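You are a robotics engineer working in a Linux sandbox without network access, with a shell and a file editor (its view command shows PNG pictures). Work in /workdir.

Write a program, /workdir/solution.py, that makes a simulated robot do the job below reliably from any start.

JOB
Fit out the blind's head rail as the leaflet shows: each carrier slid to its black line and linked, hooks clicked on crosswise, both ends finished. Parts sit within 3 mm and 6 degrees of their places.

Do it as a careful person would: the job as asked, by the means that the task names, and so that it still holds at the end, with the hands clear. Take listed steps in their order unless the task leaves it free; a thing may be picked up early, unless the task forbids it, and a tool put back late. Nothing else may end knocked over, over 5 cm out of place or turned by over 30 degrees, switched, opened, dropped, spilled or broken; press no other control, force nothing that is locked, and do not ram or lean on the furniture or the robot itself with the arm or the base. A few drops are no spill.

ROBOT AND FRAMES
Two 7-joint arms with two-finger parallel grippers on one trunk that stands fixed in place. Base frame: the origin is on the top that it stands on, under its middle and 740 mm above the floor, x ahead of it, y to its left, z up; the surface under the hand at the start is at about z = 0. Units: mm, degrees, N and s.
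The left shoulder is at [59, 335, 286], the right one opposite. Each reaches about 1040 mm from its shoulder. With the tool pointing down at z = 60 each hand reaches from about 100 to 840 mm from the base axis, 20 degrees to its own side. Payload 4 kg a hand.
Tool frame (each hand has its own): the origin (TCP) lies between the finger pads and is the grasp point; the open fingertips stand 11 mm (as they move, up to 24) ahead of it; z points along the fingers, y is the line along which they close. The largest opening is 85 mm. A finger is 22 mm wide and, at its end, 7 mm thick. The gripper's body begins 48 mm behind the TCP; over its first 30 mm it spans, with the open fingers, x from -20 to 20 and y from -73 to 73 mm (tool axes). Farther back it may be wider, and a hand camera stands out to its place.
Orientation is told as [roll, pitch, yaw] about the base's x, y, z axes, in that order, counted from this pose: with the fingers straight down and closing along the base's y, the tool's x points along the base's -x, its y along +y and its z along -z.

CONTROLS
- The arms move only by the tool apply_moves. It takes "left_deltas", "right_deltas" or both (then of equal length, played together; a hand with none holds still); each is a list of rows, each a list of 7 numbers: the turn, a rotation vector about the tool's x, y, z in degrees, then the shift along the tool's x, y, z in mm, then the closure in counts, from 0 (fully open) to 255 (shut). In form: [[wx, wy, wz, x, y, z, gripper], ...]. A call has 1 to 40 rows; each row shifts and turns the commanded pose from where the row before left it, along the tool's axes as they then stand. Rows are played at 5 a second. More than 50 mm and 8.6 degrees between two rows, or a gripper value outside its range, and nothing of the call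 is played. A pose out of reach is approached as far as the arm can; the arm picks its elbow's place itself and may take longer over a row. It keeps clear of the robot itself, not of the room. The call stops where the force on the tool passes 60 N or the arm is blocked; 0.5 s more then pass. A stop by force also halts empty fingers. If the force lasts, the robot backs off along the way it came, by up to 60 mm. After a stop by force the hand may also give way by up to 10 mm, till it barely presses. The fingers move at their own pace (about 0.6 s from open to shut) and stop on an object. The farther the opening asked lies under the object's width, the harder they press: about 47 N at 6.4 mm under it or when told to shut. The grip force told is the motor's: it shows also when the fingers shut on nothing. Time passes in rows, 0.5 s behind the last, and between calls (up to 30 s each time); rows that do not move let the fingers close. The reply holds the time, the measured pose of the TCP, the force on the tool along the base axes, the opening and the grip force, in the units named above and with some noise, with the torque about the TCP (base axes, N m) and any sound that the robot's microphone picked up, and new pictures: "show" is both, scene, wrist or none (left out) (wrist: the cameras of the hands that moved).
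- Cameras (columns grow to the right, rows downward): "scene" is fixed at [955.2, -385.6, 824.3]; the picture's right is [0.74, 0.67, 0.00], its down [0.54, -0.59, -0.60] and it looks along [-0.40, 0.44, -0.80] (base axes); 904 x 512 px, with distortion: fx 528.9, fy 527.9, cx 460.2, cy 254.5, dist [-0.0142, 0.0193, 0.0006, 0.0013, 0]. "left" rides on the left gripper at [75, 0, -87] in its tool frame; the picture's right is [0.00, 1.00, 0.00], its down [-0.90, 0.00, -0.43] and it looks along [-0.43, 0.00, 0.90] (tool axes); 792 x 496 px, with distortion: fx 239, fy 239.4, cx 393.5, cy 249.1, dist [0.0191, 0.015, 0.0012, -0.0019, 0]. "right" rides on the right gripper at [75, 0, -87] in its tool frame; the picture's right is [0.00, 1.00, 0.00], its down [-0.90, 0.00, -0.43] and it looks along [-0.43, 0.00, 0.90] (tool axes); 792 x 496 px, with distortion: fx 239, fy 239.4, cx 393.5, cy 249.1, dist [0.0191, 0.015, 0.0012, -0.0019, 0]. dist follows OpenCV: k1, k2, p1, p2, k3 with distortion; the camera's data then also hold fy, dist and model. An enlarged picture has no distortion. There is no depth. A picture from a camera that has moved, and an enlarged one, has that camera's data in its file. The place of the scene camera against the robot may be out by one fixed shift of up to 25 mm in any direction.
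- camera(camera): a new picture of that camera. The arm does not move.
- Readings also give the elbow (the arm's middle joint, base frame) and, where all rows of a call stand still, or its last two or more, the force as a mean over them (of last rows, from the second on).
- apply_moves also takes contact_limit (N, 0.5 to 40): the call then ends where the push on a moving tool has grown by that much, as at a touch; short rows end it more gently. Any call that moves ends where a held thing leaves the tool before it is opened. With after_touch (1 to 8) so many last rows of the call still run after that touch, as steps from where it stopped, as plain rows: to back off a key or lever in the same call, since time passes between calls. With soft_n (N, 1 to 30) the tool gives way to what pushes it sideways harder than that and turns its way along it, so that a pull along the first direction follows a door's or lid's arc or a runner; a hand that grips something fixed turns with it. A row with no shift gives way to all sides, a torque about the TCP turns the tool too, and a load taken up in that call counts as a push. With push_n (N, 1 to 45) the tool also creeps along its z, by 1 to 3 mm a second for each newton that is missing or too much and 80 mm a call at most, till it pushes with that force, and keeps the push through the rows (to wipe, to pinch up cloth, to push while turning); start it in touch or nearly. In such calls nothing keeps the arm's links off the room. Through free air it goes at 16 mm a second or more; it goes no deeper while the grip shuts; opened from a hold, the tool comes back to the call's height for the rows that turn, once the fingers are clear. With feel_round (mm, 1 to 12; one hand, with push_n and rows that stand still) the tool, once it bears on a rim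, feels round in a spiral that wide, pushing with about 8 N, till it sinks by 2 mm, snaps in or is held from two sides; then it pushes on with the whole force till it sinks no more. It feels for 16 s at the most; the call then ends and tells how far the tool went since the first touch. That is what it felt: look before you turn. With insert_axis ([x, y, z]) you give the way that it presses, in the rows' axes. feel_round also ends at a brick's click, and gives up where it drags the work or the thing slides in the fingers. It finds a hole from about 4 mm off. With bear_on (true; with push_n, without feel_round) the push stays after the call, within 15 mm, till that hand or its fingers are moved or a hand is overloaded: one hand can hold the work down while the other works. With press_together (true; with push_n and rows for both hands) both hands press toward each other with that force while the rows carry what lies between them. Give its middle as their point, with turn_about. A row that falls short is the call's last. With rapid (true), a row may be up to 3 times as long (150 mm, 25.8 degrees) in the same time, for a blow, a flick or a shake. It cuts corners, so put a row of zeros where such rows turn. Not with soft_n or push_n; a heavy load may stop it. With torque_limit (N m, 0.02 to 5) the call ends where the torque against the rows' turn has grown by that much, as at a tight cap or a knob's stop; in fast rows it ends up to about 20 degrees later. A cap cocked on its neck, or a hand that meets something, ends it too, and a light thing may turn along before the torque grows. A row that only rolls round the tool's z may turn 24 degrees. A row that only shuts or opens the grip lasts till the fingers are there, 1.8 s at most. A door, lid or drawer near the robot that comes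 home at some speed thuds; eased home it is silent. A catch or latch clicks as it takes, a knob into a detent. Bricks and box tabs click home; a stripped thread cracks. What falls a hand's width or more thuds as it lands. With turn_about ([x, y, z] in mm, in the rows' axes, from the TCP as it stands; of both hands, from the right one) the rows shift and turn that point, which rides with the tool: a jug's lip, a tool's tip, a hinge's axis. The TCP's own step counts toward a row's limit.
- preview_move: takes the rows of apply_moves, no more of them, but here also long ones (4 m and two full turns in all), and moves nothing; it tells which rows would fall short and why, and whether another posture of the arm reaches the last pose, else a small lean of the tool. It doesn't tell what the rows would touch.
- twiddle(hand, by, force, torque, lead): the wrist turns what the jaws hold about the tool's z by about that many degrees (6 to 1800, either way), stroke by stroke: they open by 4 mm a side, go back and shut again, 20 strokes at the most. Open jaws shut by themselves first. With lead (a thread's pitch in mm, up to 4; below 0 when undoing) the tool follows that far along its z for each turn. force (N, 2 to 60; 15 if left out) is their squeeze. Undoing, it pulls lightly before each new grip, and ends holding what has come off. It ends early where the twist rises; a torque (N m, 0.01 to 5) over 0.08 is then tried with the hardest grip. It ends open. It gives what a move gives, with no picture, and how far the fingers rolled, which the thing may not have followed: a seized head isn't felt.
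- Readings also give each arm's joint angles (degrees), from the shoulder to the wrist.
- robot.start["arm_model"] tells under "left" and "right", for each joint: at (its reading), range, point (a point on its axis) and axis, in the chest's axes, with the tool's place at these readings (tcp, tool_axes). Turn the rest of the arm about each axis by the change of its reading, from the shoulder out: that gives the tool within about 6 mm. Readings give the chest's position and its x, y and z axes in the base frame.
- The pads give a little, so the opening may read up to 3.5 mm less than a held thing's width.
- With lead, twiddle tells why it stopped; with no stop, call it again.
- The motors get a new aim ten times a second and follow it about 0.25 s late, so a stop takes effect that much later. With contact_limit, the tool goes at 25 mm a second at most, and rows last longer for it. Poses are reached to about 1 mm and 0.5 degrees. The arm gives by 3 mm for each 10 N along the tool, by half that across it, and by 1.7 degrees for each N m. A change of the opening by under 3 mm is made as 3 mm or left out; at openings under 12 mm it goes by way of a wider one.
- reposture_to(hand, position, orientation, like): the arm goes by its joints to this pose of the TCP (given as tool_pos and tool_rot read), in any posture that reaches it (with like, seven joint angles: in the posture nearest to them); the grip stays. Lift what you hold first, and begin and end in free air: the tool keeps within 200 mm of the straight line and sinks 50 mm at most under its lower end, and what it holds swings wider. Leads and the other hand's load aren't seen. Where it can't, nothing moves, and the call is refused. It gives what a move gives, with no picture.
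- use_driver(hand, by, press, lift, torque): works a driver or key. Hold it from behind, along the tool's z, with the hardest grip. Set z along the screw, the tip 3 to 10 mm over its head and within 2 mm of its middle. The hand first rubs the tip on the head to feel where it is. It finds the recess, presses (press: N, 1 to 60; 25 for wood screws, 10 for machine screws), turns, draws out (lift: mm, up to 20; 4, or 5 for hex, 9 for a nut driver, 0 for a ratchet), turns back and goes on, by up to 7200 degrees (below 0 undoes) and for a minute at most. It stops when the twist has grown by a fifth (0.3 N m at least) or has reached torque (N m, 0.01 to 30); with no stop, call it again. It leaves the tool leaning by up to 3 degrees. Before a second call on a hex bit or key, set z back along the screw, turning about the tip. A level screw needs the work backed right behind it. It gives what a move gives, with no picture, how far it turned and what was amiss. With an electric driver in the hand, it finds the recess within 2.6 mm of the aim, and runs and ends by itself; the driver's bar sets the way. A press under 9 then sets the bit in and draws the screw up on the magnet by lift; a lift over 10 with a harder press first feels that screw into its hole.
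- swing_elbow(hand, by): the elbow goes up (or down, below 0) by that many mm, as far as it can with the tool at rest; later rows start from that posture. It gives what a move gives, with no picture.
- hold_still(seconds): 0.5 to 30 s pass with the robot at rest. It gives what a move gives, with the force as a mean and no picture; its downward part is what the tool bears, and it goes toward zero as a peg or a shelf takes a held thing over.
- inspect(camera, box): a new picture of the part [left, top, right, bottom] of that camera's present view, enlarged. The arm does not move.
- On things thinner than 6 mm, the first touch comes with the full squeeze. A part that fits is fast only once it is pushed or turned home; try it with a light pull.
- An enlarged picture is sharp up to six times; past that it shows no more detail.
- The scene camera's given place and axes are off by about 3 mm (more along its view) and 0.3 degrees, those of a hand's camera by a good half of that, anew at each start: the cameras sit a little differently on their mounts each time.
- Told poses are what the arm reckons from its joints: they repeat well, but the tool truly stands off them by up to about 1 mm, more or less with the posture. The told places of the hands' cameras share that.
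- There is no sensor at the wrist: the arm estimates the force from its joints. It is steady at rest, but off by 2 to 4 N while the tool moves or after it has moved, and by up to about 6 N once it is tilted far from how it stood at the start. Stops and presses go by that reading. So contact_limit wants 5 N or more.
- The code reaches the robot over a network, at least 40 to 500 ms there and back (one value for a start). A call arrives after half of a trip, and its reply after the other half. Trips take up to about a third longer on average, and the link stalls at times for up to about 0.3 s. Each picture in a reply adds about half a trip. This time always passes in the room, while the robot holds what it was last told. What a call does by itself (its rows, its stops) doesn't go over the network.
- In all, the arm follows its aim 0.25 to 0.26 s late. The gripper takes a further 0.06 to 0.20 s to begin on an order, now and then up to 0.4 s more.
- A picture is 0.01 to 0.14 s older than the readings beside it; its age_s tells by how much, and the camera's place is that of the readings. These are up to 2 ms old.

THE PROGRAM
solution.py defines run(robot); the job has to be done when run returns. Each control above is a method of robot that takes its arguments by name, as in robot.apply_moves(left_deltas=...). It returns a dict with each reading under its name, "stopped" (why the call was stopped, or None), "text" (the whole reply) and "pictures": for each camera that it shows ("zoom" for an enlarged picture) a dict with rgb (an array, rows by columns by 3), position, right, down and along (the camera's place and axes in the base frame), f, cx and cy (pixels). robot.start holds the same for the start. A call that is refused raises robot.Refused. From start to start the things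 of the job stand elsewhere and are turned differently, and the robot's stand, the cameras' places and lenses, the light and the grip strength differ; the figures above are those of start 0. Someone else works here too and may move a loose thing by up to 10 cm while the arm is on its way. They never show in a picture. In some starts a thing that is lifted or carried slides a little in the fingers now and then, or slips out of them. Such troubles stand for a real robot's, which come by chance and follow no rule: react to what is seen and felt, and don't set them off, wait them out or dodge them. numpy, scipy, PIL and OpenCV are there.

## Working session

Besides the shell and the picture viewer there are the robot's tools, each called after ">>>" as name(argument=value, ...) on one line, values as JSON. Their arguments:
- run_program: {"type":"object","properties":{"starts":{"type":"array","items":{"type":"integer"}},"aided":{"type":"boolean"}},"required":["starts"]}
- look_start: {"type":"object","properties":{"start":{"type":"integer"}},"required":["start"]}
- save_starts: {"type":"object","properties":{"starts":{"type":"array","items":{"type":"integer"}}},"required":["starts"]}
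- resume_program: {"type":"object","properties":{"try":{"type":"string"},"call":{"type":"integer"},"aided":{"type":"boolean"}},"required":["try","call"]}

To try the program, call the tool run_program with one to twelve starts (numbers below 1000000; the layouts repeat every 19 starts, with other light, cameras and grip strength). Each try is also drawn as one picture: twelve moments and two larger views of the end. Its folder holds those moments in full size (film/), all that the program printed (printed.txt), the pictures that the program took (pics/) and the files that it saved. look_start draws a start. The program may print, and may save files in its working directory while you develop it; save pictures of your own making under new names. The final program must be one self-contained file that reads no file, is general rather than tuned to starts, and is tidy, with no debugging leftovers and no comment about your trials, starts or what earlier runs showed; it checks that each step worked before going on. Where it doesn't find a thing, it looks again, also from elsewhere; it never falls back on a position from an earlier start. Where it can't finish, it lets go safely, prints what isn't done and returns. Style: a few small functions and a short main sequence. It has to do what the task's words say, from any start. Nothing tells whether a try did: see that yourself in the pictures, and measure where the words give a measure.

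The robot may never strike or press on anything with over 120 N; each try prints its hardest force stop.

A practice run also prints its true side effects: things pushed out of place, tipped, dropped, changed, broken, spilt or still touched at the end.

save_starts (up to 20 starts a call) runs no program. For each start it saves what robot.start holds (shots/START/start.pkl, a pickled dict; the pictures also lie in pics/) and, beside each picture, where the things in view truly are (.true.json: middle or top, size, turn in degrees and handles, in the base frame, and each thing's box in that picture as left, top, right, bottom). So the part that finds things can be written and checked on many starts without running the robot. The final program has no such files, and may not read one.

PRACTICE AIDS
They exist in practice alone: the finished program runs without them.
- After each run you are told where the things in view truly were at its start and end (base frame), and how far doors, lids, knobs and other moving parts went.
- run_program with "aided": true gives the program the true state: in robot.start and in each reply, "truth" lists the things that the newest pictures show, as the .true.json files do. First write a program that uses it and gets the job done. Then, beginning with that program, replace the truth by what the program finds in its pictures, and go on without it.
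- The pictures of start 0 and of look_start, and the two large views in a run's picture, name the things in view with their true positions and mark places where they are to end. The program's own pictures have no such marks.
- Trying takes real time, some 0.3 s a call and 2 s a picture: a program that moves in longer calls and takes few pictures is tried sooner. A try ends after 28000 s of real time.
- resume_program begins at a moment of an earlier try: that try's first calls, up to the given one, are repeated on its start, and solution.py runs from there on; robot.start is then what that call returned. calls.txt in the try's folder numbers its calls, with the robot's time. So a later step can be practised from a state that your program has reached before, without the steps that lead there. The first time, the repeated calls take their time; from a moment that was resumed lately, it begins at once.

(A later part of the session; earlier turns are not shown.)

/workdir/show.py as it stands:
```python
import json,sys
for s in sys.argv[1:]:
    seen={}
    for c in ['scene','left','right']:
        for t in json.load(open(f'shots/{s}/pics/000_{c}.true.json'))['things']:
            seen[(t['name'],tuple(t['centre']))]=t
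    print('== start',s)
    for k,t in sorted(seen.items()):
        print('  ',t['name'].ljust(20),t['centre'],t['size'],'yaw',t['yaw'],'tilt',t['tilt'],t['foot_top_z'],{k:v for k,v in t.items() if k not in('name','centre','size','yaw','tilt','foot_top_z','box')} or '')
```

View /tmp/m0.png

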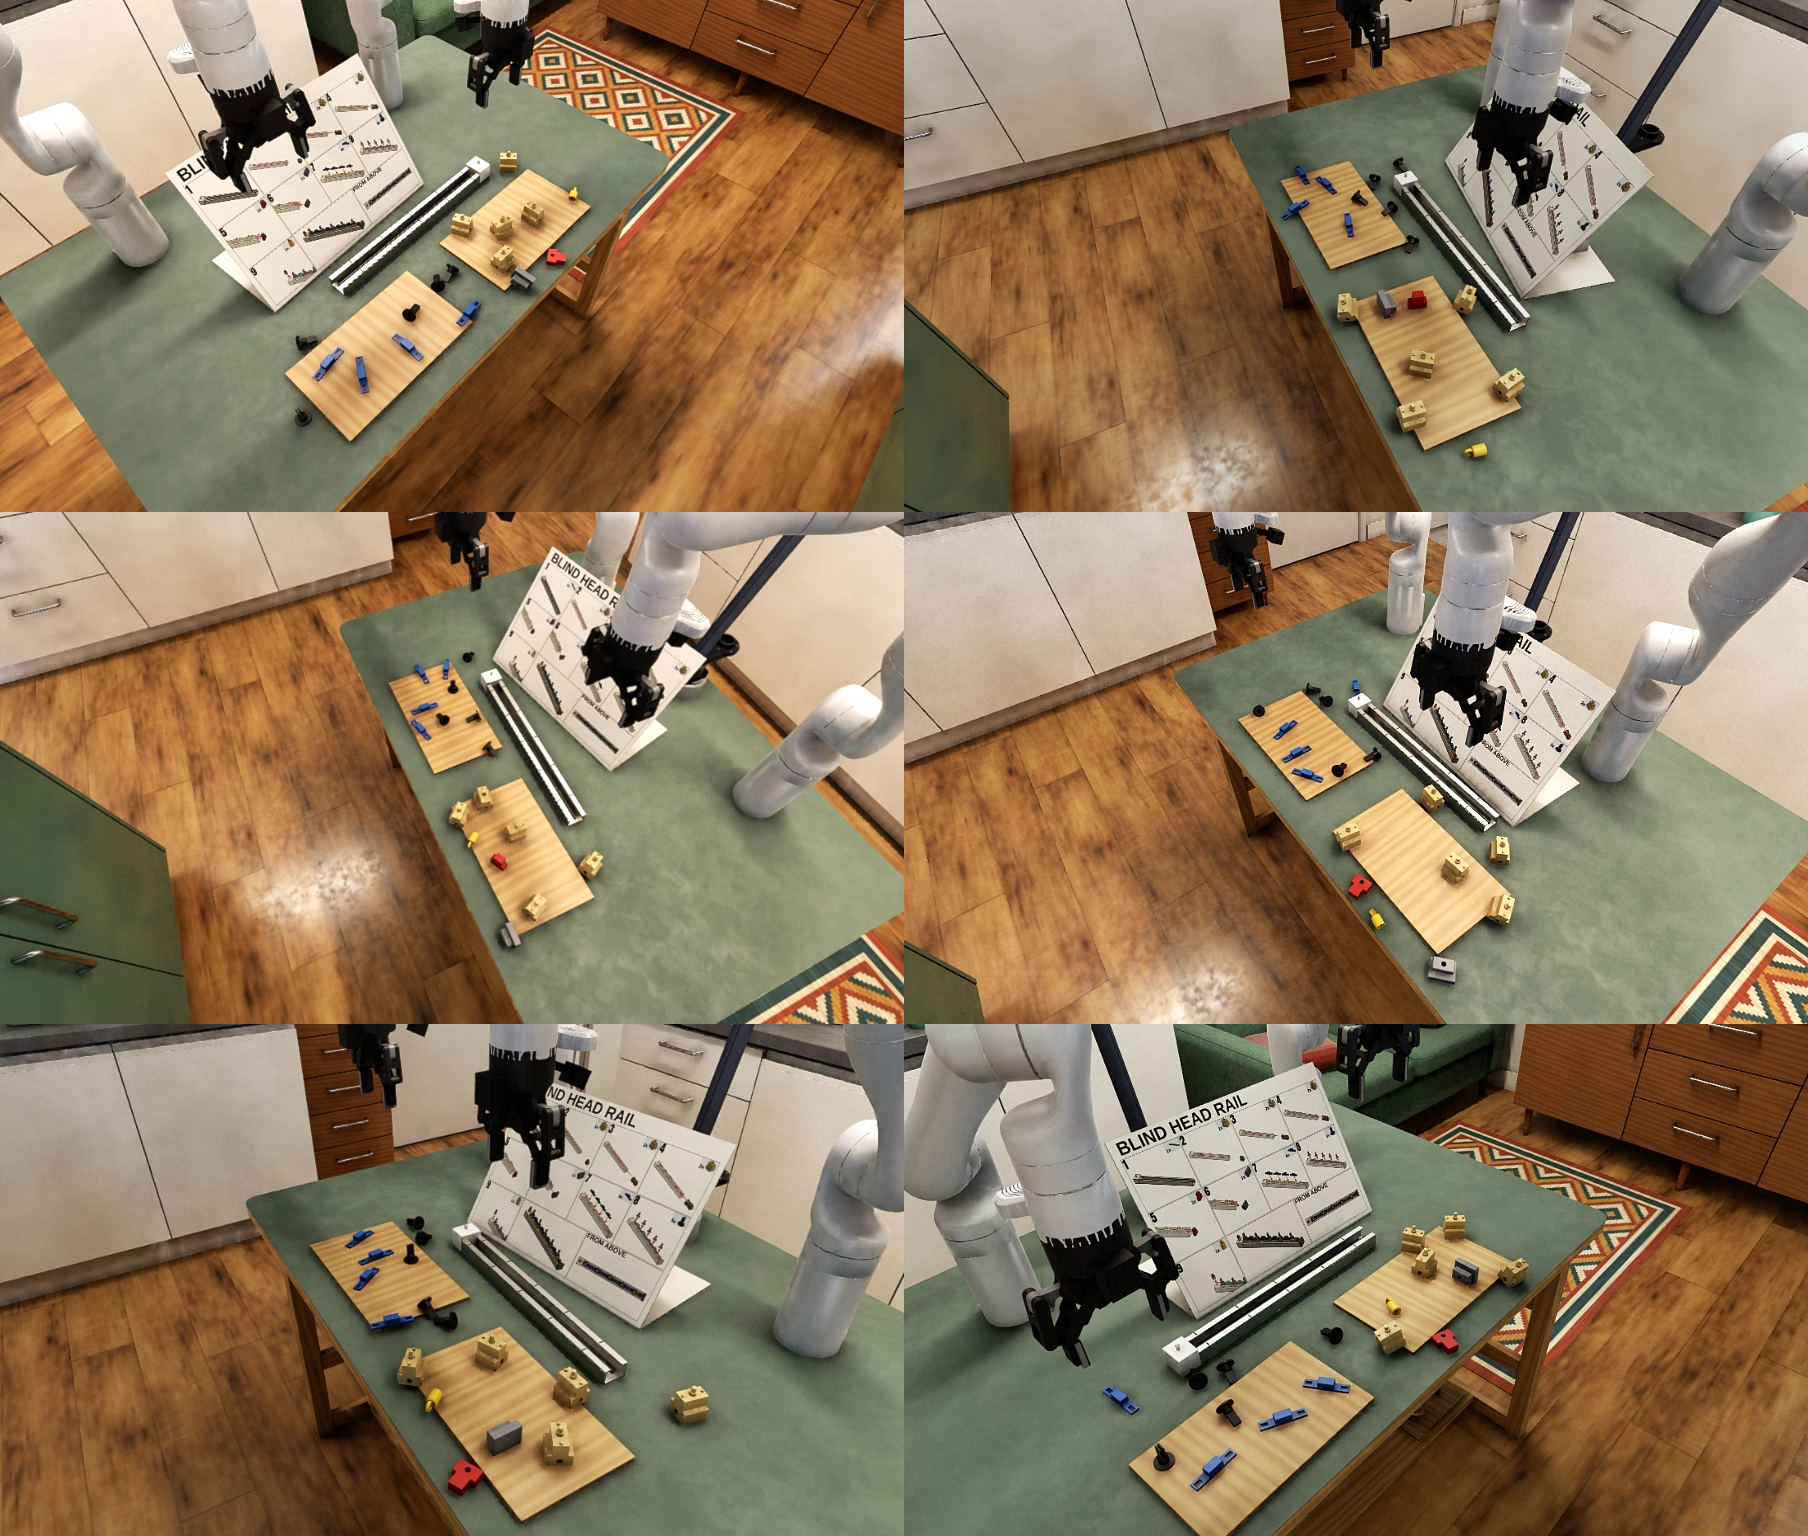

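```bash
cd /workdir; python3 show.py 6 7 8 9 10 11 12 13 14 15 16 17 18 | cut -c1-120; cat > solution.py <<'E'
import numpy as np
from PIL import Image
def run(robot):
    r=robot.inspect(camera='scene',box=[190,30,490,310])
    print(r['text']); print({k:v for k,v in r['pictures']['zoom'].items() if k!='rgb'}, r['pictures']['zoom']['rgb'].shape)
    for b in ([200,90,350,175],[320,45,470,130],[215,150,365,235],[335,105,485,190],[240,210,390,295],[340,150,490,235],[420,180,640,340],[180,290,480,510]):
        r=robot.inspect(camera='scene',box=b)
        print(b,r['clock'],r['pictures']['zoom']['rgb'].shape)
E
```

```text
== start 6
   black slat hook      [459.0, -233.0, 16.0] [27.0, 27.0, 33.0] yaw 89.0 tilt 109 [-2.0, 35.0] 
   black slat hook      [459.0, -10.0, 13.0] [27.0, 27.0, 33.0] yaw -61.0 tilt 93 [-3.0, 28.0] 
   black slat hook      [477.0, -96.0, 16.0] [27.0, 27.0, 33.0] yaw 10.0 tilt 109 [-2.0, 35.0] 
   black slat hook      [481.0, -166.0, 25.0] [27.0, 27.0, 33.0] yaw 87.0 tilt 0 [8.0, 41.0] 
   blind head rail      [364.0, 121.0, 22.0] [430.0, 42.0, 44.0] yaw 90.0 tilt 0 [0.0, 44.0] 
   blue spacer link     [348.0, -229.0, 7.0] [67.0, 13.0, 14.0] yaw -16.0 tilt 0 [0.0, 14.0] 
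   blue spacer link     [527.0, -176.0, 15.0] [67.0, 13.0, 14.0] yaw -93.0 tilt 0 [8.0, 22.0] 
   blue spacer link     [569.0, -134.0, 15.0] [67.0, 13.0, 14.0] yaw 58.0 tilt 0 [8.0, 22.0] 
   blue spacer link     [611.0, -231.0, 15.0] [67.0, 13.0, 14.0] yaw 6.0 tilt 0 [8.0, 22.0] 
   grey end plug        [572.0, 292.0, 24.0] [24.0, 42.0, 32.0] yaw -4.0 tilt 0 [8.0, 40.0] 
   red end stop         [611.0, 368.0, 26.0] [14.0, 33.0, 36.0] yaw -168.0 tilt 0 [8.0, 44.0] 
   slat carrier         [427.0, 335.0, 29.0] [36.0, 33.0, 49.0] yaw -62.0 tilt 13 [0.0, 58.0] 
   slat carrier         [493.0, 364.0, 33.0] [36.0, 33.0, 49.0] yaw -174.0 tilt 0 [8.0, 57.0] 
   slat carrier         [498.0, 204.0, 33.0] [36.0, 33.0, 49.0] yaw -143.0 tilt 0 [8.0, 57.0] 
   slat carrier         [509.0, 114.0, 30.0] [36.0, 33.0, 49.0] yaw -171.0 tilt 23 [0.0, 60.0] 
   slat carrier         [627.0, 189.0, 30.0] [36.0, 33.0, 49.0] yaw -154.0 tilt 17 [0.0, 60.0] 
== start 7
   black slat hook      [226.0, -169.0, 9.0] [27.0, 27.0, 33.0] yaw 28.0 tilt 104 [-12.0, 30.0] 
   black slat hook      [245.0, -223.0, 25.0] [27.0, 27.0, 33.0] yaw 45.0 tilt 0 [8.0, 41.0] 
   black slat hook      [258.0, -139.0, 12.0] [27.0, 27.0, 33.0] yaw 150.0 tilt 124 [-9.0, 32.0] 
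   black slat hook      [370.0, -124.0, 16.0] [27.0, 27.0, 33.0] yaw 147.0 tilt 109 [-2.0, 35.0] 
   blind head rail      [316.0, 24.0, 22.0] [430.0, 42.0, 44.0] yaw -134.0 tilt 0 [0.0, 44.0] 
   blue spacer link     [286.0, -287.0, 15.0] [67.0, 13.0, 14.0] yaw 113.0 tilt 0 [8.0, 22.0] 
   blue spacer link     [342.0, -216.0, 15.0] [67.0, 13.0, 14.0] yaw -26.0 tilt 0 [8.0, 22.0] 
   blue spacer link     [343.0, -332.0, 12.0] [67.0, 13.0, 14.0] yaw -153.0 tilt 26 [0.0, 25.0] 
   blue spacer link     [407.0, -185.0, 15.0] [67.0, 13.0, 14.0] yaw 135.0 tilt 0 [8.0, 22.0] 
   grey end plug        [765.0, 97.0, 21.0] [24.0, 42.0, 32.0] yaw -81.0 tilt 15 [0.0, 43.0] 
   red end stop         [634.0, 28.0, 26.0] [14.0, 33.0, 36.0] yaw -137.0 tilt 0 [8.0, 44.0] 
   slat carrier         [546.0, 168.0, 25.0] [36.0, 33.0, 49.0] yaw 114.0 tilt 0 [0.0, 49.0] 
   slat carrier         [567.0, 48.0, 33.0] [36.0, 33.0, 49.0] yaw -110.0 tilt 0 [8.0, 57.0] 
   slat carrier         [577.0, -70.0, 29.0] [36.0, 33.0, 49.0] yaw -175.0 tilt 14 [0.0, 59.0] 
   slat carrier         [580.0, 222.0, 25.0] [36.0, 33.0, 49.0] yaw 73.0 tilt 0 [0.0, 49.0] 
   slat carrier         [721.0, 209.0, 33.0] [36.0, 33.0, 49.0] yaw 150.0 tilt 0 [8.0, 57.0] 
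== start 8
   black slat hook      [406.0, -138.0, 8.0] [27.0, 27.0, 33.0] yaw -99.0 tilt 109 [-10.0, 27.0] 
   black slat hook      [498.0, -6.0, 16.0] [27.0, 27.0, 33.0] yaw 150.0 tilt 82 [0.0, 31.0] 
   black slat hook      [532.0, -131.0, 16.0] [27.0, 27.0, 33.0] yaw 58.0 tilt 109 [-2.0, 35.0] 
   black slat hook      [589.0, -191.0, 16.0] [27.0, 27.0, 33.0] yaw 35.0 tilt 109 [-2.0, 35.0] 
   blind head rail      [420.0, 130.0, 22.0] [430.0, 42.0, 44.0] yaw 90.0 tilt 0 [0.0, 44.0] 
   blue spacer link     [446.0, -188.0, 7.0] [67.0, 13.0, 14.0] yaw -39.0 tilt 0 [0.0, 14.0] 
   blue spacer link     [592.0, -84.0, 15.0] [67.0, 13.0, 14.0] yaw -164.0 tilt 0 [8.0, 22.0] 
   blue spacer link     [611.0, -4.0, 15.0] [67.0, 13.0, 14.0] yaw 151.0 tilt 0 [8.0, 22.0] 
   blue spacer link     [615.0, 75.0, 15.0] [67.0, 13.0, 14.0] yaw -154.0 tilt 0 [8.0, 22.0] 
   grey end plug        [624.0, 490.0, 12.0] [24.0, 42.0, 32.0] yaw 116.0 tilt 90 [0.0, 24.0] 
   red end stop         [680.0, 468.0, 22.0] [14.0, 33.0, 36.0] yaw 105.0 tilt 18 [0.0, 44.0] 
   slat carrier         [453.0, 404.0, 25.0] [36.0, 33.0, 49.0] yaw -86.0 tilt 0 [0.0, 49.0] 
   slat carrier         [477.0, 340.0, 25.0] [36.0, 33.0, 49.0] yaw 88.0 tilt 0 [0.0, 49.0] 
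   slat carrier         [522.0, 238.0, 33.0] [36.0, 33.0, 49.0] yaw -11.0 tilt 0 [8.0, 57.0] 
   slat carrier         [633.0, 285.0, 33.0] [36.0, 33.0, 49.0] yaw 5.0 tilt 0 [8.0, 57.0] 
   slat carrier         [664.0, 358.0, 33.0] [36.0, 33.0, 49.0] yaw 146.0 tilt 0 [8.0, 57.0] 
== start 9
   black slat hook      [436.0, -383.0, 12.0] [27.0, 27.0, 33.0] yaw 8.0 tilt 94 [-2.0, 27.0] 
   black slat hook      [478.0, -260.0, 25.0] [27.0, 27.0, 33.0] yaw 90.0 tilt 0 [8.0, 41.0] 
   black slat hook      [484.0, -357.0, 16.0] [27.0, 27.0, 33.0] yaw 79.0 tilt 109 [-2.0, 35.0] 
   black slat hook      [516.0, -62.0, 8.0] [27.0, 27.0, 33.0] yaw 36.0 tilt 109 [-10.0, 27.0] 
   blind head rail      [365.0, -83.0, 22.0] [430.0, 42.0, 44.0] yaw -91.0 tilt 0 [0.0, 44.0] 
   blue spacer link     [423.0, -315.0, 7.0] [67.0, 13.0, 14.0] yaw -71.0 tilt 0 [0.0, 14.0] 
   blue spacer link     [538.0, -230.0, 15.0] [67.0, 13.0, 14.0] yaw 122.0 tilt 0 [8.0, 22.0] 
   blue spacer link     [557.0, -349.0, 15.0] [67.0, 13.0, 14.0] yaw 51.0 tilt 0 [8.0, 22.0] 
   blue spacer link     [606.0, -193.0, 15.0] [67.0, 13.0, 14.0] yaw -54.0 tilt 0 [8.0, 22.0] 
   grey end plug        [613.0, 198.0, 24.0] [24.0, 42.0, 32.0] yaw -157.0 tilt 0 [8.0, 40.0] 
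   red end stop         [641.0, 107.0, 7.0] [14.0, 33.0, 36.0] yaw 18.0 tilt 90 [0.0, 14.0] 
   slat carrier         [425.0, 228.0, 29.0] [36.0, 33.0, 49.0] yaw 47.0 tilt 12 [0.0, 58.0] 
   slat carrier         [434.0, 34.0, 30.0] [36.0, 33.0, 49.0] yaw -42.0 tilt 17 [0.0, 61.0] 
   slat carrier         [488.0, 160.0, 33.0] [36.0, 33.0, 49.0] yaw 90.0 tilt 0 [8.0, 57.0] 
   slat carrier         [509.0, 257.0, 33.0] [36.0, 33.0, 49.0] yaw -97.0 tilt 0 [8.0, 57.0] 
   slat carrier         [585.0, 3.0, 33.0] [36.0, 33.0, 49.0] yaw 1.0 tilt 0 [8.0, 57.0] 
== start 10
   black slat hook      [452.0, -290.0, 8.0] [27.0, 27.0, 33.0] yaw 147.0 tilt 109 [-10.0, 27.0] 
   black slat hook      [528.0, -216.0, 25.0] [27.0, 27.0, 33.0] yaw 90.0 tilt 0 [8.0, 41.0] 
   black slat hook      [528.0, -160.0, 25.0] [27.0, 27.0, 33.0] yaw 90.0 tilt 0 [8.0, 41.0] 
   black slat hook      [537.0, -24.0, 16.0] [27.0, 27.0, 33.0] yaw 153.0 tilt 109 [-2.0, 35.0] 
   blind head rail      [416.0, 33.0, 22.0] [430.0, 42.0, 44.0] yaw 87.0 tilt 0 [0.0, 44.0] 
   blue spacer link     [479.0, -230.0, 7.0] [67.0, 13.0, 14.0] yaw -89.0 tilt 90 [0.0, 13.0] 
   blue spacer link     [588.0, -239.0, 15.0] [67.0, 13.0, 14.0] yaw 56.0 tilt 0 [8.0, 22.0] 
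   blue spacer link     [599.0, -137.0, 15.0] [67.0, 13.0, 14.0] yaw 113.0 tilt 0 [8.0, 22.0] 
   blue spacer link     [635.0, -20.0, 15.0] [67.0, 13.0, 14.0] yaw 126.0 tilt 0 [8.0, 22.0] 
   grey end plug        [660.0, 304.0, 24.0] [24.0, 42.0, 32.0] yaw -13.0 tilt 0 [8.0, 40.0] 
   red end stop         [648.0, 189.0, 26.0] [14.0, 33.0, 36.0] yaw -126.0 tilt 0 [8.0, 44.0] 
   slat carrier         [440.0, 317.0, 25.0] [36.0, 33.0, 49.0] yaw 21.0 tilt 0 [0.0, 49.0] 
   slat carrier         [476.0, 178.0, 29.0] [36.0, 33.0, 49.0] yaw 112.0 tilt 21 [0.0, 58.0] 
   slat carrier         [559.0, 223.0, 33.0] [36.0, 33.0, 49.0] yaw 179.0 tilt 0 [8.0, 57.0] 
   slat carrier         [579.0, 130.0, 33.0] [36.0, 33.0, 49.0] yaw -160.0 tilt 0 [8.0, 57.0] 
   slat carrier         [682.0, 95.0, 29.0] [36.0, 33.0, 49.0] yaw -84.0 tilt 19 [0.0, 57.0] 
== start 11
   black slat hook      [476.0, -223.0, 8.0] [27.0, 27.0, 33.0] yaw -20.0 tilt 109 [-10.0, 27.0] 
   black slat hook      [508.0, -269.0, 16.0] [27.0, 27.0, 33.0] yaw 129.0 tilt 109 [-2.0, 35.0] 
   black slat hook      [521.0, -223.0, 16.0] [27.0, 27.0, 33.0] yaw -148.0 tilt 109 [-2.0, 35.0] 
   black slat hook      [532.0, -32.0, 16.0] [27.0, 27.0, 33.0] yaw 66.0 tilt 109 [-2.0, 35.0] 
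   blind head rail      [419.0, -54.0, 22.0] [430.0, 42.0, 44.0] yaw -90.0 tilt 0 [0.0, 44.0] 
   blue spacer link     [588.0, -247.0, 15.0] [67.0, 13.0, 14.0] yaw -90.0 tilt 0 [8.0, 22.0] 
   blue spacer link     [615.0, -190.0, 15.0] [67.0, 13.0, 14.0] yaw -180.0 tilt 0 [8.0, 22.0] 
   blue spacer link     [615.0, -130.0, 15.0] [67.0, 13.0, 14.0] yaw -180.0 tilt 0 [8.0, 22.0] 
   blue spacer link     [638.0, -36.0, 15.0] [67.0, 13.0, 14.0] yaw -154.0 tilt 0 [8.0, 22.0] 
   grey end plug        [638.0, 156.0, 24.0] [24.0, 42.0, 32.0] yaw 180.0 tilt 0 [8.0, 40.0] 
   red end stop         [665.0, 248.0, 26.0] [14.0, 33.0, 36.0] yaw -77.0 tilt 0 [8.0, 44.0] 
   slat carrier         [417.0, 262.0, 25.0] [36.0, 33.0, 49.0] yaw -67.0 tilt 0 [0.0, 49.0] 
   slat carrier         [459.0, 357.0, 25.0] [36.0, 33.0, 49.0] yaw -140.0 tilt 0 [0.0, 49.0] 
   slat carrier         [536.0, 258.0, 33.0] [36.0, 33.0, 49.0] yaw 36.0 tilt 0 [8.0, 57.0] 
   slat carrier         [591.0, 64.0, 30.0] [36.0, 33.0, 49.0] yaw -137.0 tilt 17 [0.0, 61.0] 
   slat carrier         [681.0, 96.0, 29.0] [36.0, 33.0, 49.0] yaw -178.0 tilt 20 [0.0, 58.0] 
== start 12
   black slat hook      [436.0, -349.0, 8.0] [27.0, 27.0, 33.0] yaw -79.0 tilt 109 [-10.0, 27.0] 
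   black slat hook      [439.0, -62.0, 8.0] [27.0, 27.0, 33.0] yaw 65.0 tilt 109 [-10.0, 27.0] 
   black slat hook      [544.0, -312.0, 16.0] [27.0, 27.0, 33.0] yaw 2.0 tilt 109 [-2.0, 35.0] 
   black slat hook      [554.0, -366.0, 12.0] [27.0, 27.0, 33.0] yaw -92.0 tilt 124 [-9.0, 32.0] 
   blind head rail      [367.0, -9.0, 22.0] [430.0, 42.0, 44.0] yaw 88.0 tilt 0 [0.0, 44.0] 
   blue spacer link     [458.0, -210.0, 15.0] [67.0, 13.0, 14.0] yaw 145.0 tilt 0 [8.0, 22.0] 
   blue spacer link     [550.0, -223.0, 15.0] [67.0, 13.0, 14.0] yaw -177.0 tilt 0 [8.0, 22.0] 
   blue spacer link     [565.0, -180.0, 15.0] [67.0, 13.0, 14.0] yaw 180.0 tilt 0 [8.0, 22.0] 
   blue spacer link     [579.0, -128.0, 15.0] [67.0, 13.0, 14.0] yaw 153.0 tilt 0 [8.0, 22.0] 
   grey end plug        [544.0, 350.0, 12.0] [24.0, 42.0, 32.0] yaw 96.0 tilt 90 [0.0, 24.0] 
   red end stop         [532.0, 26.0, 26.0] [14.0, 33.0, 36.0] yaw 118.0 tilt 0 [8.0, 44.0] 
   slat carrier         [404.0, 275.0, 25.0] [36.0, 33.0, 49.0] yaw 128.0 tilt 0 [0.0, 49.0] 
   slat carrier         [471.0, 69.0, 33.0] [36.0, 33.0, 49.0] yaw 35.0 tilt 0 [8.0, 57.0] 
   slat carrier         [475.0, 211.0, 33.0] [36.0, 33.0, 49.0] yaw 23.0 tilt 0 [8.0, 57.0] 
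   slat carrier         [537.0, 120.0, 33.0] [36.0, 33.0, 49.0] yaw -1.0 tilt 0 [8.0, 57.0] 
   slat carrier         [590.0, 30.0, 33.0] [36.0, 33.0, 49.0] yaw 114.0 tilt 0 [8.0, 57.0] 
== start 13
   black slat hook      [395.0, -291.0, 8.0] [27.0, 27.0, 33.0] yaw -53.0 tilt 109 [-10.0, 27.0] 
   black slat hook      [426.0, -216.0, 8.0] [27.0, 27.0, 33.0] yaw 138.0 tilt 109 [-10.0, 27.0] 
   black slat hook      [457.0, -86.0, 8.0] [27.0, 27.0, 33.0] yaw 146.0 tilt 109 [-10.0, 27.0] 
   black slat hook      [538.0, -296.0, 16.0] [27.0, 27.0, 33.0] yaw 160.0 tilt 109 [-2.0, 35.0] 
   blind head rail      [420.0, 30.0, 22.0] [430.0, 42.0, 44.0] yaw 90.0 tilt 0 [0.0, 44.0] 
   blue spacer link     [521.0, -195.0, 15.0] [67.0, 13.0, 14.0] yaw -175.0 tilt 0 [8.0, 22.0] 
   blue spacer link     [604.0, -119.0, 15.0] [67.0, 13.0, 14.0] yaw -164.0 tilt 0 [8.0, 22.0] 
   blue spacer link     [615.0, -190.0, 15.0] [67.0, 13.0, 14.0] yaw -180.0 tilt 0 [8.0, 22.0] 
   blue spacer link     [615.0, -70.0, 15.0] [67.0, 13.0, 14.0] yaw -180.0 tilt 0 [8.0, 22.0] 
   grey end plug        [664.0, 375.0, 22.0] [24.0, 42.0, 32.0] yaw 174.0 tilt 18 [0.0, 43.0] 
   red end stop         [625.0, 173.0, 26.0] [14.0, 33.0, 36.0] yaw 12.0 tilt 0 [8.0, 44.0] 
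   slat carrier         [453.0, 324.0, 25.0] [36.0, 33.0, 49.0] yaw 170.0 tilt 0 [0.0, 49.0] 
   slat carrier         [567.0, 177.0, 33.0] [36.0, 33.0, 49.0] yaw 70.0 tilt 0 [8.0, 57.0] 
   slat carrier         [568.0, 109.0, 33.0] [36.0, 33.0, 49.0] yaw -94.0 tilt 0 [8.0, 57.0] 
   slat carrier         [570.0, 316.0, 33.0] [36.0, 33.0, 49.0] yaw -11.0 tilt 0 [8.0, 57.0] 
   slat carrier         [678.0, 119.0, 30.0] [36.0, 33.0, 49.0] yaw -32.0 tilt 16 [0.0, 60.0] 
== start 14
   black slat hook      [478.0, -90.0, 12.0] [27.0, 27.0, 33.0] yaw 165.0 tilt 124 [-9.0, 32.0] 
   black slat hook      [481.0, -180.0, 9.0] [27.0, 27.0, 33.0] yaw -133.0 tilt 104 [-12.0, 30.0] 
   black slat hook      [594.0, -150.0, 16.0] [27.0, 27.0, 33.0] yaw -26.0 tilt 109 [-2.0, 35.0] 
   black slat hook      [603.0, -316.0, 13.0] [27.0, 27.0, 33.0] yaw -76.0 tilt 119 [-11.0, 36.0] 
   blind head rail      [423.0, 14.0, 22.0] [430.0, 42.0, 44.0] yaw 90.0 tilt 0 [0.0, 44.0] 
   blue spacer link     [472.0, -292.0, 11.0] [67.0, 13.0, 14.0] yaw -128.0 tilt 10 [0.0, 23.0] 
   blue spacer link     [603.0, -37.0, 15.0] [67.0, 13.0, 14.0] yaw -42.0 tilt 0 [8.0, 22.0] 
   blue spacer link     [606.0, -224.0, 15.0] [67.0, 13.0, 14.0] yaw -145.0 tilt 0 [8.0, 22.0] 
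   blue spacer link     [607.0, -99.0, 15.0] [67.0, 13.0, 14.0] yaw 173.0 tilt 0 [8.0, 22.0] 
   grey end plug        [677.0, 69.0, 19.0] [24.0, 42.0, 32.0] yaw 56.0 tilt 26 [-4.0, 43.0] 
   red end stop         [619.0, 47.0, 7.0] [14.0, 33.0, 36.0] yaw 97.0 tilt 90 [0.0, 14.0] 
   slat carrier         [511.0, 336.0, 33.0] [36.0, 33.0, 49.0] yaw 158.0 tilt 0 [8.0, 57.0] 
   slat carrier         [555.0, 114.0, 33.0] [36.0, 33.0, 49.0] yaw 0.0 tilt 0 [8.0, 57.0] 
   slat carrier         [558.0, 177.0, 33.0] [36.0, 33.0, 49.0] yaw -151.0 tilt 0 [8.0, 57.0] 
   slat carrier         [577.0, 329.0, 33.0] [36.0, 33.0, 49.0] yaw -127.0 tilt 0 [8.0, 57.0] 
   slat carrier         [683.0, 133.0, 29.0] [36.0, 33.0, 49.0] yaw 166.0 tilt 16 [0.0, 58.0] 
== start 15
   black slat hook      [347.0, -403.0, 8.0] [27.0, 27.0, 33.0] yaw -169.0 tilt 109 [-10.0, 27.0] 
   black slat hook      [403.0, -270.0, 8.0] [27.0, 27.0, 33.0] yaw -166.0 tilt 109 [-10.0, 27.0] 
   black slat hook      [447.0, -55.0, 8.0] [27.0, 27.0, 33.0] yaw 120.0 tilt 109 [-10.0, 27.0] 
   black slat hook      [455.0, -392.0, 15.0] [27.0, 27.0, 33.0] yaw 75.0 tilt 90 [-1.0, 31.0] 
   blind head rail      [364.0, -68.0, 22.0] [430.0, 42.0, 44.0] yaw 88.0 tilt 0 [0.0, 44.0] 
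   blue spacer link     [356.0, -325.0, 7.0] [67.0, 13.0, 14.0] yaw -20.0 tilt 0 [0.0, 14.0] 
   blue spacer link     [487.0, -253.0, 15.0] [67.0, 13.0, 14.0] yaw 83.0 tilt 0 [8.0, 22.0] 
   blue spacer link     [565.0, -230.0, 15.0] [67.0, 13.0, 14.0] yaw 180.0 tilt 0 [8.0, 22.0] 
   blue spacer link     [612.0, -185.0, 15.0] [67.0, 13.0, 14.0] yaw 24.0 tilt 0 [8.0, 22.0] 
   grey end plug        [627.0, 160.0, 21.0] [24.0, 42.0, 32.0] yaw -51.0 tilt 14 [0.0, 41.0] 
   red end stop         [579.0, -43.0, 7.0] [14.0, 33.0, 36.0] yaw 31.0 tilt 90 [0.0, 14.0] 
   slat carrier         [394.0, 210.0, 25.0] [36.0, 33.0, 49.0] yaw -18.0 tilt 0 [0.0, 49.0] 
   slat carrier         [450.0, 27.0, 33.0] [36.0, 33.0, 49.0] yaw 92.0 tilt 0 [8.0, 57.0] 
   slat carrier         [489.0, 259.0, 33.0] [36.0, 33.0, 49.0] yaw 158.0 tilt 0 [8.0, 57.0] 
   slat carrier         [565.0, 249.0, 33.0] [36.0, 33.0, 49.0] yaw 148.0 tilt 0 [8.0, 57.0] 
   slat carrier         [603.0, 31.0, 33.0] [36.0, 33.0, 49.0] yaw -7.0 tilt 0 [8.0, 57.0] 
== start 16
   black slat hook      [408.0, -306.0, 9.0] [27.0, 27.0, 33.0] yaw 22.0 tilt 104 [-12.0, 30.0] 
   black slat hook      [471.0, -402.0, 8.0] [27.0, 27.0, 33.0] yaw -65.0 tilt 109 [-10.0, 27.0] 
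   black slat hook      [503.0, -317.0, 16.0] [27.0, 27.0, 33.0] yaw -72.0 tilt 109 [-2.0, 35.0] 
   black slat hook      [541.0, -229.0, 16.0] [27.0, 27.0, 33.0] yaw -2.0 tilt 109 [-2.0, 35.0] 
   blind head rail      [419.0, -62.0, 22.0] [430.0, 42.0, 44.0] yaw 90.0 tilt 0 [0.0, 44.0] 
   blue spacer link     [615.0, -350.0, 15.0] [67.0, 13.0, 14.0] yaw 180.0 tilt 0 [8.0, 22.0] 
   blue spacer link     [615.0, -290.0, 15.0] [67.0, 13.0, 14.0] yaw 180.0 tilt 0 [8.0, 22.0] 
   blue spacer link     [615.0, -230.0, 15.0] [67.0, 13.0, 14.0] yaw 180.0 tilt 0 [8.0, 22.0] 
   blue spacer link     [645.0, -106.0, 13.0] [67.0, 13.0, 14.0] yaw 148.0 tilt 15 [0.0, 25.0] 
   grey end plug        [656.0, 180.0, 24.0] [24.0, 42.0, 32.0] yaw 163.0 tilt 0 [8.0, 40.0] 
   red end stop         [661.0, 119.0, 26.0] [14.0, 33.0, 36.0] yaw 108.0 tilt 0 [8.0, 44.0] 
   slat carrier         [473.0, 239.0, 28.0] [36.0, 33.0, 49.0] yaw 179.0 tilt 14 [0.0, 56.0] 
   slat carrier         [496.0, 45.0, 33.0] [36.0, 33.0, 49.0] yaw -68.0 tilt 0 [8.0, 57.0] 
   slat carrier         [576.0, 165.0, 33.0] [36.0, 33.0, 49.0] yaw -128.0 tilt 0 [8.0, 57.0] 
   slat carrier         [584.0, -40.0, 29.0] [36.0, 33.0, 49.0] yaw 125.0 tilt 15 [0.0, 59.0] 
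   slat carrier         [679.0, 24.0, 30.0] [36.0, 33.0, 49.0] yaw 149.0 tilt 15 [0.0, 60.0] 
== start 17
   black slat hook      [357.0, -444.0, 8.0] [27.0, 27.0, 33.0] yaw -68.0 tilt 109 [-10.0, 27.0] 
   black slat hook      [426.0, -309.0, 8.0] [27.0, 27.0, 33.0] yaw 90.0 tilt 109 [-10.0, 27.0] 
   black slat hook      [449.0, -440.0, 15.0] [27.0, 27.0, 33.0] yaw -176.0 tilt 111 [-8.0, 37.0] 
   black slat hook      [487.0, -225.0, 16.0] [27.0, 27.0, 33.0] yaw -7.0 tilt 109 [-2.0, 35.0] 
   blind head rail      [367.0, -133.0, 22.0] [430.0, 42.0, 44.0] yaw 90.0 tilt 0 [0.0, 44.0] 
   blue spacer link     [557.0, -386.0, 15.0] [67.0, 13.0, 14.0] yaw -46.0 tilt 0 [8.0, 22.0] 
   blue spacer link     [562.0, -322.0, 15.0] [67.0, 13.0, 14.0] yaw 5.0 tilt 0 [8.0, 22.0] 
   blue spacer link     [565.0, -280.0, 15.0] [67.0, 13.0, 14.0] yaw 180.0 tilt 0 [8.0, 22.0] 
   blue spacer link     [583.0, -217.0, 15.0] [67.0, 13.0, 14.0] yaw 79.0 tilt 0 [8.0, 22.0] 
   grey end plug        [637.0, 140.0, 12.0] [24.0, 42.0, 32.0] yaw 45.0 tilt 90 [0.0, 24.0] 
   red end stop         [536.0, -49.0, 26.0] [14.0, 33.0, 36.0] yaw 34.0 tilt 0 [8.0, 44.0] 
   slat carrier         [434.0, 28.0, 30.0] [36.0, 33.0, 49.0] yaw 12.0 tilt 22 [-1.0, 60.0] 
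   slat carrier         [488.0, -30.0, 33.0] [36.0, 33.0, 49.0] yaw 90.0 tilt 0 [8.0, 57.0] 
   slat carrier         [509.0, 26.0, 33.0] [36.0, 33.0, 49.0] yaw 158.0 tilt 0 [8.0, 57.0] 
   slat carrier         [550.0, 116.0, 33.0] [36.0, 33.0, 49.0] yaw 146.0 tilt 0 [8.0, 57.0] 
   slat carrier         [634.0, -74.0, 28.0] [36.0, 33.0, 49.0] yaw 4.0 tilt 16 [0.0, 57.0] 
== start 18
   black slat hook      [379.0, -324.0, 9.0] [27.0, 27.0, 33.0] yaw -81.0 tilt 104 [-12.0, 30.0] 
   black slat hook      [404.0, -192.0, 8.0] [27.0, 27.0, 33.0] yaw 160.0 tilt 109 [-10.0, 27.0] 
   black slat hook      [410.0, -124.0, 9.0] [27.0, 27.0, 33.0] yaw -78.0 tilt 104 [-12.0, 30.0] 
   black slat hook      [417.0, -323.0, 9.0] [27.0, 27.0, 33.0] yaw -166.0 tilt 104 [-12.0, 30.0] 
   blind head rail      [362.0, -25.0, 22.0] [430.0, 42.0, 44.0] yaw 92.0 tilt 0 [0.0, 44.0] 
   blue spacer link     [484.0, -333.0, 15.0] [67.0, 13.0, 14.0] yaw -114.0 tilt 0 [8.0, 22.0] 
   blue spacer link     [536.0, -99.0, 15.0] [67.0, 13.0, 14.0] yaw -92.0 tilt 0 [8.0, 22.0] 
   blue spacer link     [543.0, -275.0, 15.0] [67.0, 13.0, 14.0] yaw 178.0 tilt 0 [8.0, 22.0] 
   blue spacer link     [550.0, -344.0, 15.0] [67.0, 13.0, 14.0] yaw 158.0 tilt 0 [8.0, 22.0] 
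   grey end plug        [571.0, 232.0, 24.0] [24.0, 42.0, 32.0] yaw -73.0 tilt 0 [8.0, 40.0] 
   red end stop         [579.0, 272.0, 26.0] [14.0, 33.0, 36.0] yaw -78.0 tilt 0 [8.0, 44.0] 
   slat carrier         [402.0, 310.0, 25.0] [36.0, 33.0, 49.0] yaw 99.0 tilt 0 [0.0, 49.0] 
   slat carrier         [478.0, 168.0, 33.0] [36.0, 33.0, 49.0] yaw -104.0 tilt 0 [8.0, 57.0] 
   slat carrier         [499.0, 268.0, 33.0] [36.0, 33.0, 49.0] yaw 82.0 tilt 0 [8.0, 57.0] 
   slat carrier         [613.0, 107.0, 28.0] [36.0, 33.0, 49.0] yaw 3.0 tilt 17 [0.0, 57.0] 
   slat carrier         [616.0, 19.0, 25.0] [36.0, 33.0, 49.0] yaw 62.0 tilt 0 [0.0, 49.0] 
```

>>> run_program(starts=[5])

```text
start 5: the program crashed; ended at 1 s after 2 calls; force stops 0; side effects: none; picture: runs/002_start5/film.png
truly, at the start (base frame, mm): blind head rail middle [370.0, -20.0, 22.0], turned 90.0 degrees; slat carrier middle [635.0, 275.0, 28.0], turned 81.0 degrees; slat carrier middle [508.0, 188.0, 33.0], turned -78.0 degrees; slat carrier middle [452.0, 227.0, 33.0], turned 23.0 degrees; slat carrier middle [482.0, 310.0, 33.0], turned -136.0 degrees; slat carrier middle [576.0, 13.0, 30.0], turned 68.0 degrees; red end stop middle [638.0, 77.0, 7.0], turned -170.0 degrees; grey end plug middle [572.0, 215.0, 24.0], turned 90.0 degrees; blue spacer link middle [555.0, -302.0, 15.0], turned 95.0 degrees; blue spacer link middle [361.0, -319.0, 7.0], turned -175.0 degrees; blue spacer link middle [562.0, -191.0, 15.0], turned -115.0 degrees; blue spacer link middle [565.0, -110.0, 15.0], turned -148.0 degrees; black slat hook middle [498.0, -338.0, 25.0], turned 91.0 degrees; black slat hook middle [508.0, -236.0, 16.0], turned -6.0 degrees; black slat hook middle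 [410.0, -223.0, 9.0], turned 98.0 degrees; black slat hook middle [442.0, -188.0, 8.0], turned -17.0 degrees
truly, at the end (base frame, mm): blind head rail middle [370.0, -20.0, 22.0], turned 90.0 degrees; slat carrier middle [635.0, 275.0, 28.0], turned 81.0 degrees; slat carrier middle [508.0, 188.0, 33.0], turned -78.0 degrees; slat carrier middle [452.0, 227.0, 33.0], turned 23.0 degrees; slat carrier middle [482.0, 310.0, 33.0], turned -136.0 degrees; slat carrier middle [576.0, 13.0, 30.0], turned 68.0 degrees; red end stop middle [638.0, 77.0, 7.0], turned -170.0 degrees; grey end plug middle [572.0, 215.0, 24.0], turned 90.0 degrees; blue spacer link middle [555.0, -302.0, 15.0], turned 95.0 degrees; blue spacer link middle [361.0, -319.0, 7.0], turned -175.0 degrees; blue spacer link middle [562.0, -191.0, 15.0], turned -115.0 degrees; blue spacer link middle [565.0, -110.0, 15.0], turned -148.0 degrees; black slat hook middle [498.0, -338.0, 25.0], turned 91.0 degrees; black slat hook middle [508.0, -236.0, 16.0], turned -6.0 degrees; black slat hook middle [410.0, -223.0, 9.0], turned 98.0 degrees; black slat hook middle [442.0, -188.0, 8.0], turned -17.0 degrees
1.82 times; it has an f, cx and cy of its own
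{'position': array([ 992.8, -511.5,  703.6]), 'right': array([0.7428, 0.6695, 0.    ]), 'down': array([ 0.4351, -0.4828, -0.76  ]), 'along': array([-0.5088,  0.5646, -0.6499]), 'f': 1155.2, 'cx': 672.1, 'cy': 411.4, 'age_s': 0.051} (513, 904, 3)
Traceback (most recent call last):
  File "solution.py", line 8, in run
    print(b,r['clock'],r['pictures']['zoom']['rgb'].shape)
            ~^^^^^^^^^
KeyError: 'clock'
```

```bash
cd /workdir; ls -R runs; cat runs/*/printed.txt; cat runs/*/calls.txt
```

```text
runs:
002_start5

runs/002_start5:
calls.txt
film
film.png
pics
printed.txt
solution.py

runs/002_start5/film:
00_0s.png
01_0s.png
02_0s.png
03_0s.png
04_0s.png
05_0s.png
06_1s.png
07_1s.png
08_1s.png
09_1s.png
10_1s.png
11_1s.png

runs/002_start5/pics:
000_left.json
000_left.png
000_right.json
000_right.png
000_scene.json
000_scene.png
001_zoom.json
001_zoom.png
002_zoom.json
002_zoom.png
1.82 times; it has an f, cx and cy of its own
{'position': array([ 992.8, -511.5,  703.6]), 'right': array([0.7428, 0.6695, 0.    ]), 'down': array([ 0.4351, -0.4828, -0.76  ]), 'along': array([-0.5088,  0.5646, -0.6499]), 'f': 1155.2, 'cx': 672.1, 'cy': 411.4, 'age_s': 0.051} (513, 904, 3)
Traceback (most recent call last):
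  File "solution.py", line 8, in run
    print(b,r['clock'],r['pictures']['zoom']['rgb'].shape)
            ~^^^^^^^^^
KeyError: 'clock'
1 0.2 s inspect
2 0.4 s inspect
```

```bash
cd /workdir; cat > solution.py <<'E'
def run(robot):
    for b in ([200,90,350,175],[300,45,450,130],[215,150,365,235],[335,105,485,190],[240,210,390,295],[340,150,490,235],[420,180,640,340],[180,290,480,510]):
        r=robot.inspect(camera='scene',box=b)
        print(b,r['pictures']['zoom']['rgb'].shape)
E
```

```text
(no output)
```

>>> run_program(starts=[5])

```text
start 5: the program ran to its end; ended at 2 s after 8 calls; force stops 0; side effects: none; picture: runs/003_start5/film.png
truly, at the start (base frame, mm): blind head rail middle [370.0, -20.0, 22.0], turned 90.0 degrees; slat carrier middle [635.0, 275.0, 28.0], turned 81.0 degrees; slat carrier middle [508.0, 188.0, 33.0], turned -78.0 degrees; slat carrier middle [452.0, 227.0, 33.0], turned 23.0 degrees; slat carrier middle [482.0, 310.0, 33.0], turned -136.0 degrees; slat carrier middle [576.0, 13.0, 30.0], turned 68.0 degrees; red end stop middle [638.0, 77.0, 7.0], turned -170.0 degrees; grey end plug middle [572.0, 215.0, 24.0], turned 90.0 degrees; blue spacer link middle [555.0, -302.0, 15.0], turned 95.0 degrees; blue spacer link middle [361.0, -319.0, 7.0], turned -175.0 degrees; blue spacer link middle [562.0, -191.0, 15.0], turned -115.0 degrees; blue spacer link middle [565.0, -110.0, 15.0], turned -148.0 degrees; black slat hook middle [498.0, -338.0, 25.0], turned 91.0 degrees; black slat hook middle [508.0, -236.0, 16.0], turned -6.0 degrees; black slat hook middle [410.0, -223.0, 9.0], turned 98.0 degrees; black slat hook middle [442.0, -188.0, 8.0], turned -17.0 degrees
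truly, at the end (base frame, mm): blind head rail middle [370.0, -20.0, 22.0], turned 90.0 degrees; slat carrier middle [635.0, 275.0, 28.0], turned 81.0 degrees; slat carrier middle [508.0, 188.0, 33.0], turned -78.0 degrees; slat carrier middle [452.0, 227.0, 33.0], turned 23.0 degrees; slat carrier middle [482.0, 310.0, 33.0], turned -136.0 degrees; slat carrier middle [576.0, 13.0, 30.0], turned 68.0 degrees; red end stop middle [638.0, 77.0, 7.0], turned -170.0 degrees; grey end plug middle [572.0, 215.0, 24.0], turned 90.0 degrees; blue spacer link middle [555.0, -302.0, 15.0], turned 95.0 degrees; blue spacer link middle [361.0, -319.0, 7.0], turned -175.0 degrees; blue spacer link middle [562.0, -191.0, 15.0], turned -115.0 degrees; blue spacer link middle [565.0, -110.0, 15.0], turned -148.0 degrees; black slat hook middle [498.0, -338.0, 25.0], turned 91.0 degrees; black slat hook middle [508.0, -236.0, 16.0], turned -6.0 degrees; black slat hook middle [410.0, -223.0, 9.0], turned 98.0 degrees; black slat hook middle [442.0, -188.0, 8.0], turned -17.0 degrees
[200, 90, 350, 175] (513, 904, 3)
[300, 45, 450, 130] (513, 904, 3)
[215, 150, 365, 235] (513, 904, 3)
[335, 105, 485, 190] (513, 904, 3)
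[240, 210, 390, 295] (513, 904, 3)
[340, 150, 490, 235] (513, 904, 3)
[420, 180, 640, 340] (513, 904, 3)
[180, 290, 480, 510] (513, 904, 3)
```

```bash
cd /workdir; cat > mont.py <<'E'
import sys
from PIL import Image
out,cols,sc=sys.argv[1],int(sys.argv[2]),float(sys.argv[3])
ims=[Image.open(f).convert('RGB') for f in sys.argv[4:]]
W=max(i.width for i in ims);H=max(i.height for i in ims)
rows=(len(ims)+cols-1)//cols
m=Image.new('RGB',(W*cols,H*rows))
for k,i in enumerate(ims): m.paste(i,((k%cols)*W,(k//cols)*H))
if sc!=1: m=m.resize((int(m.width*sc),int(m.height*sc)),Image.LANCZOS)
m.save(out)
E
python3 mont.py /tmp/a.png 2 1 runs/003_start5/pics/00[1-6]_zoom.png
```

```text
(no output)
```

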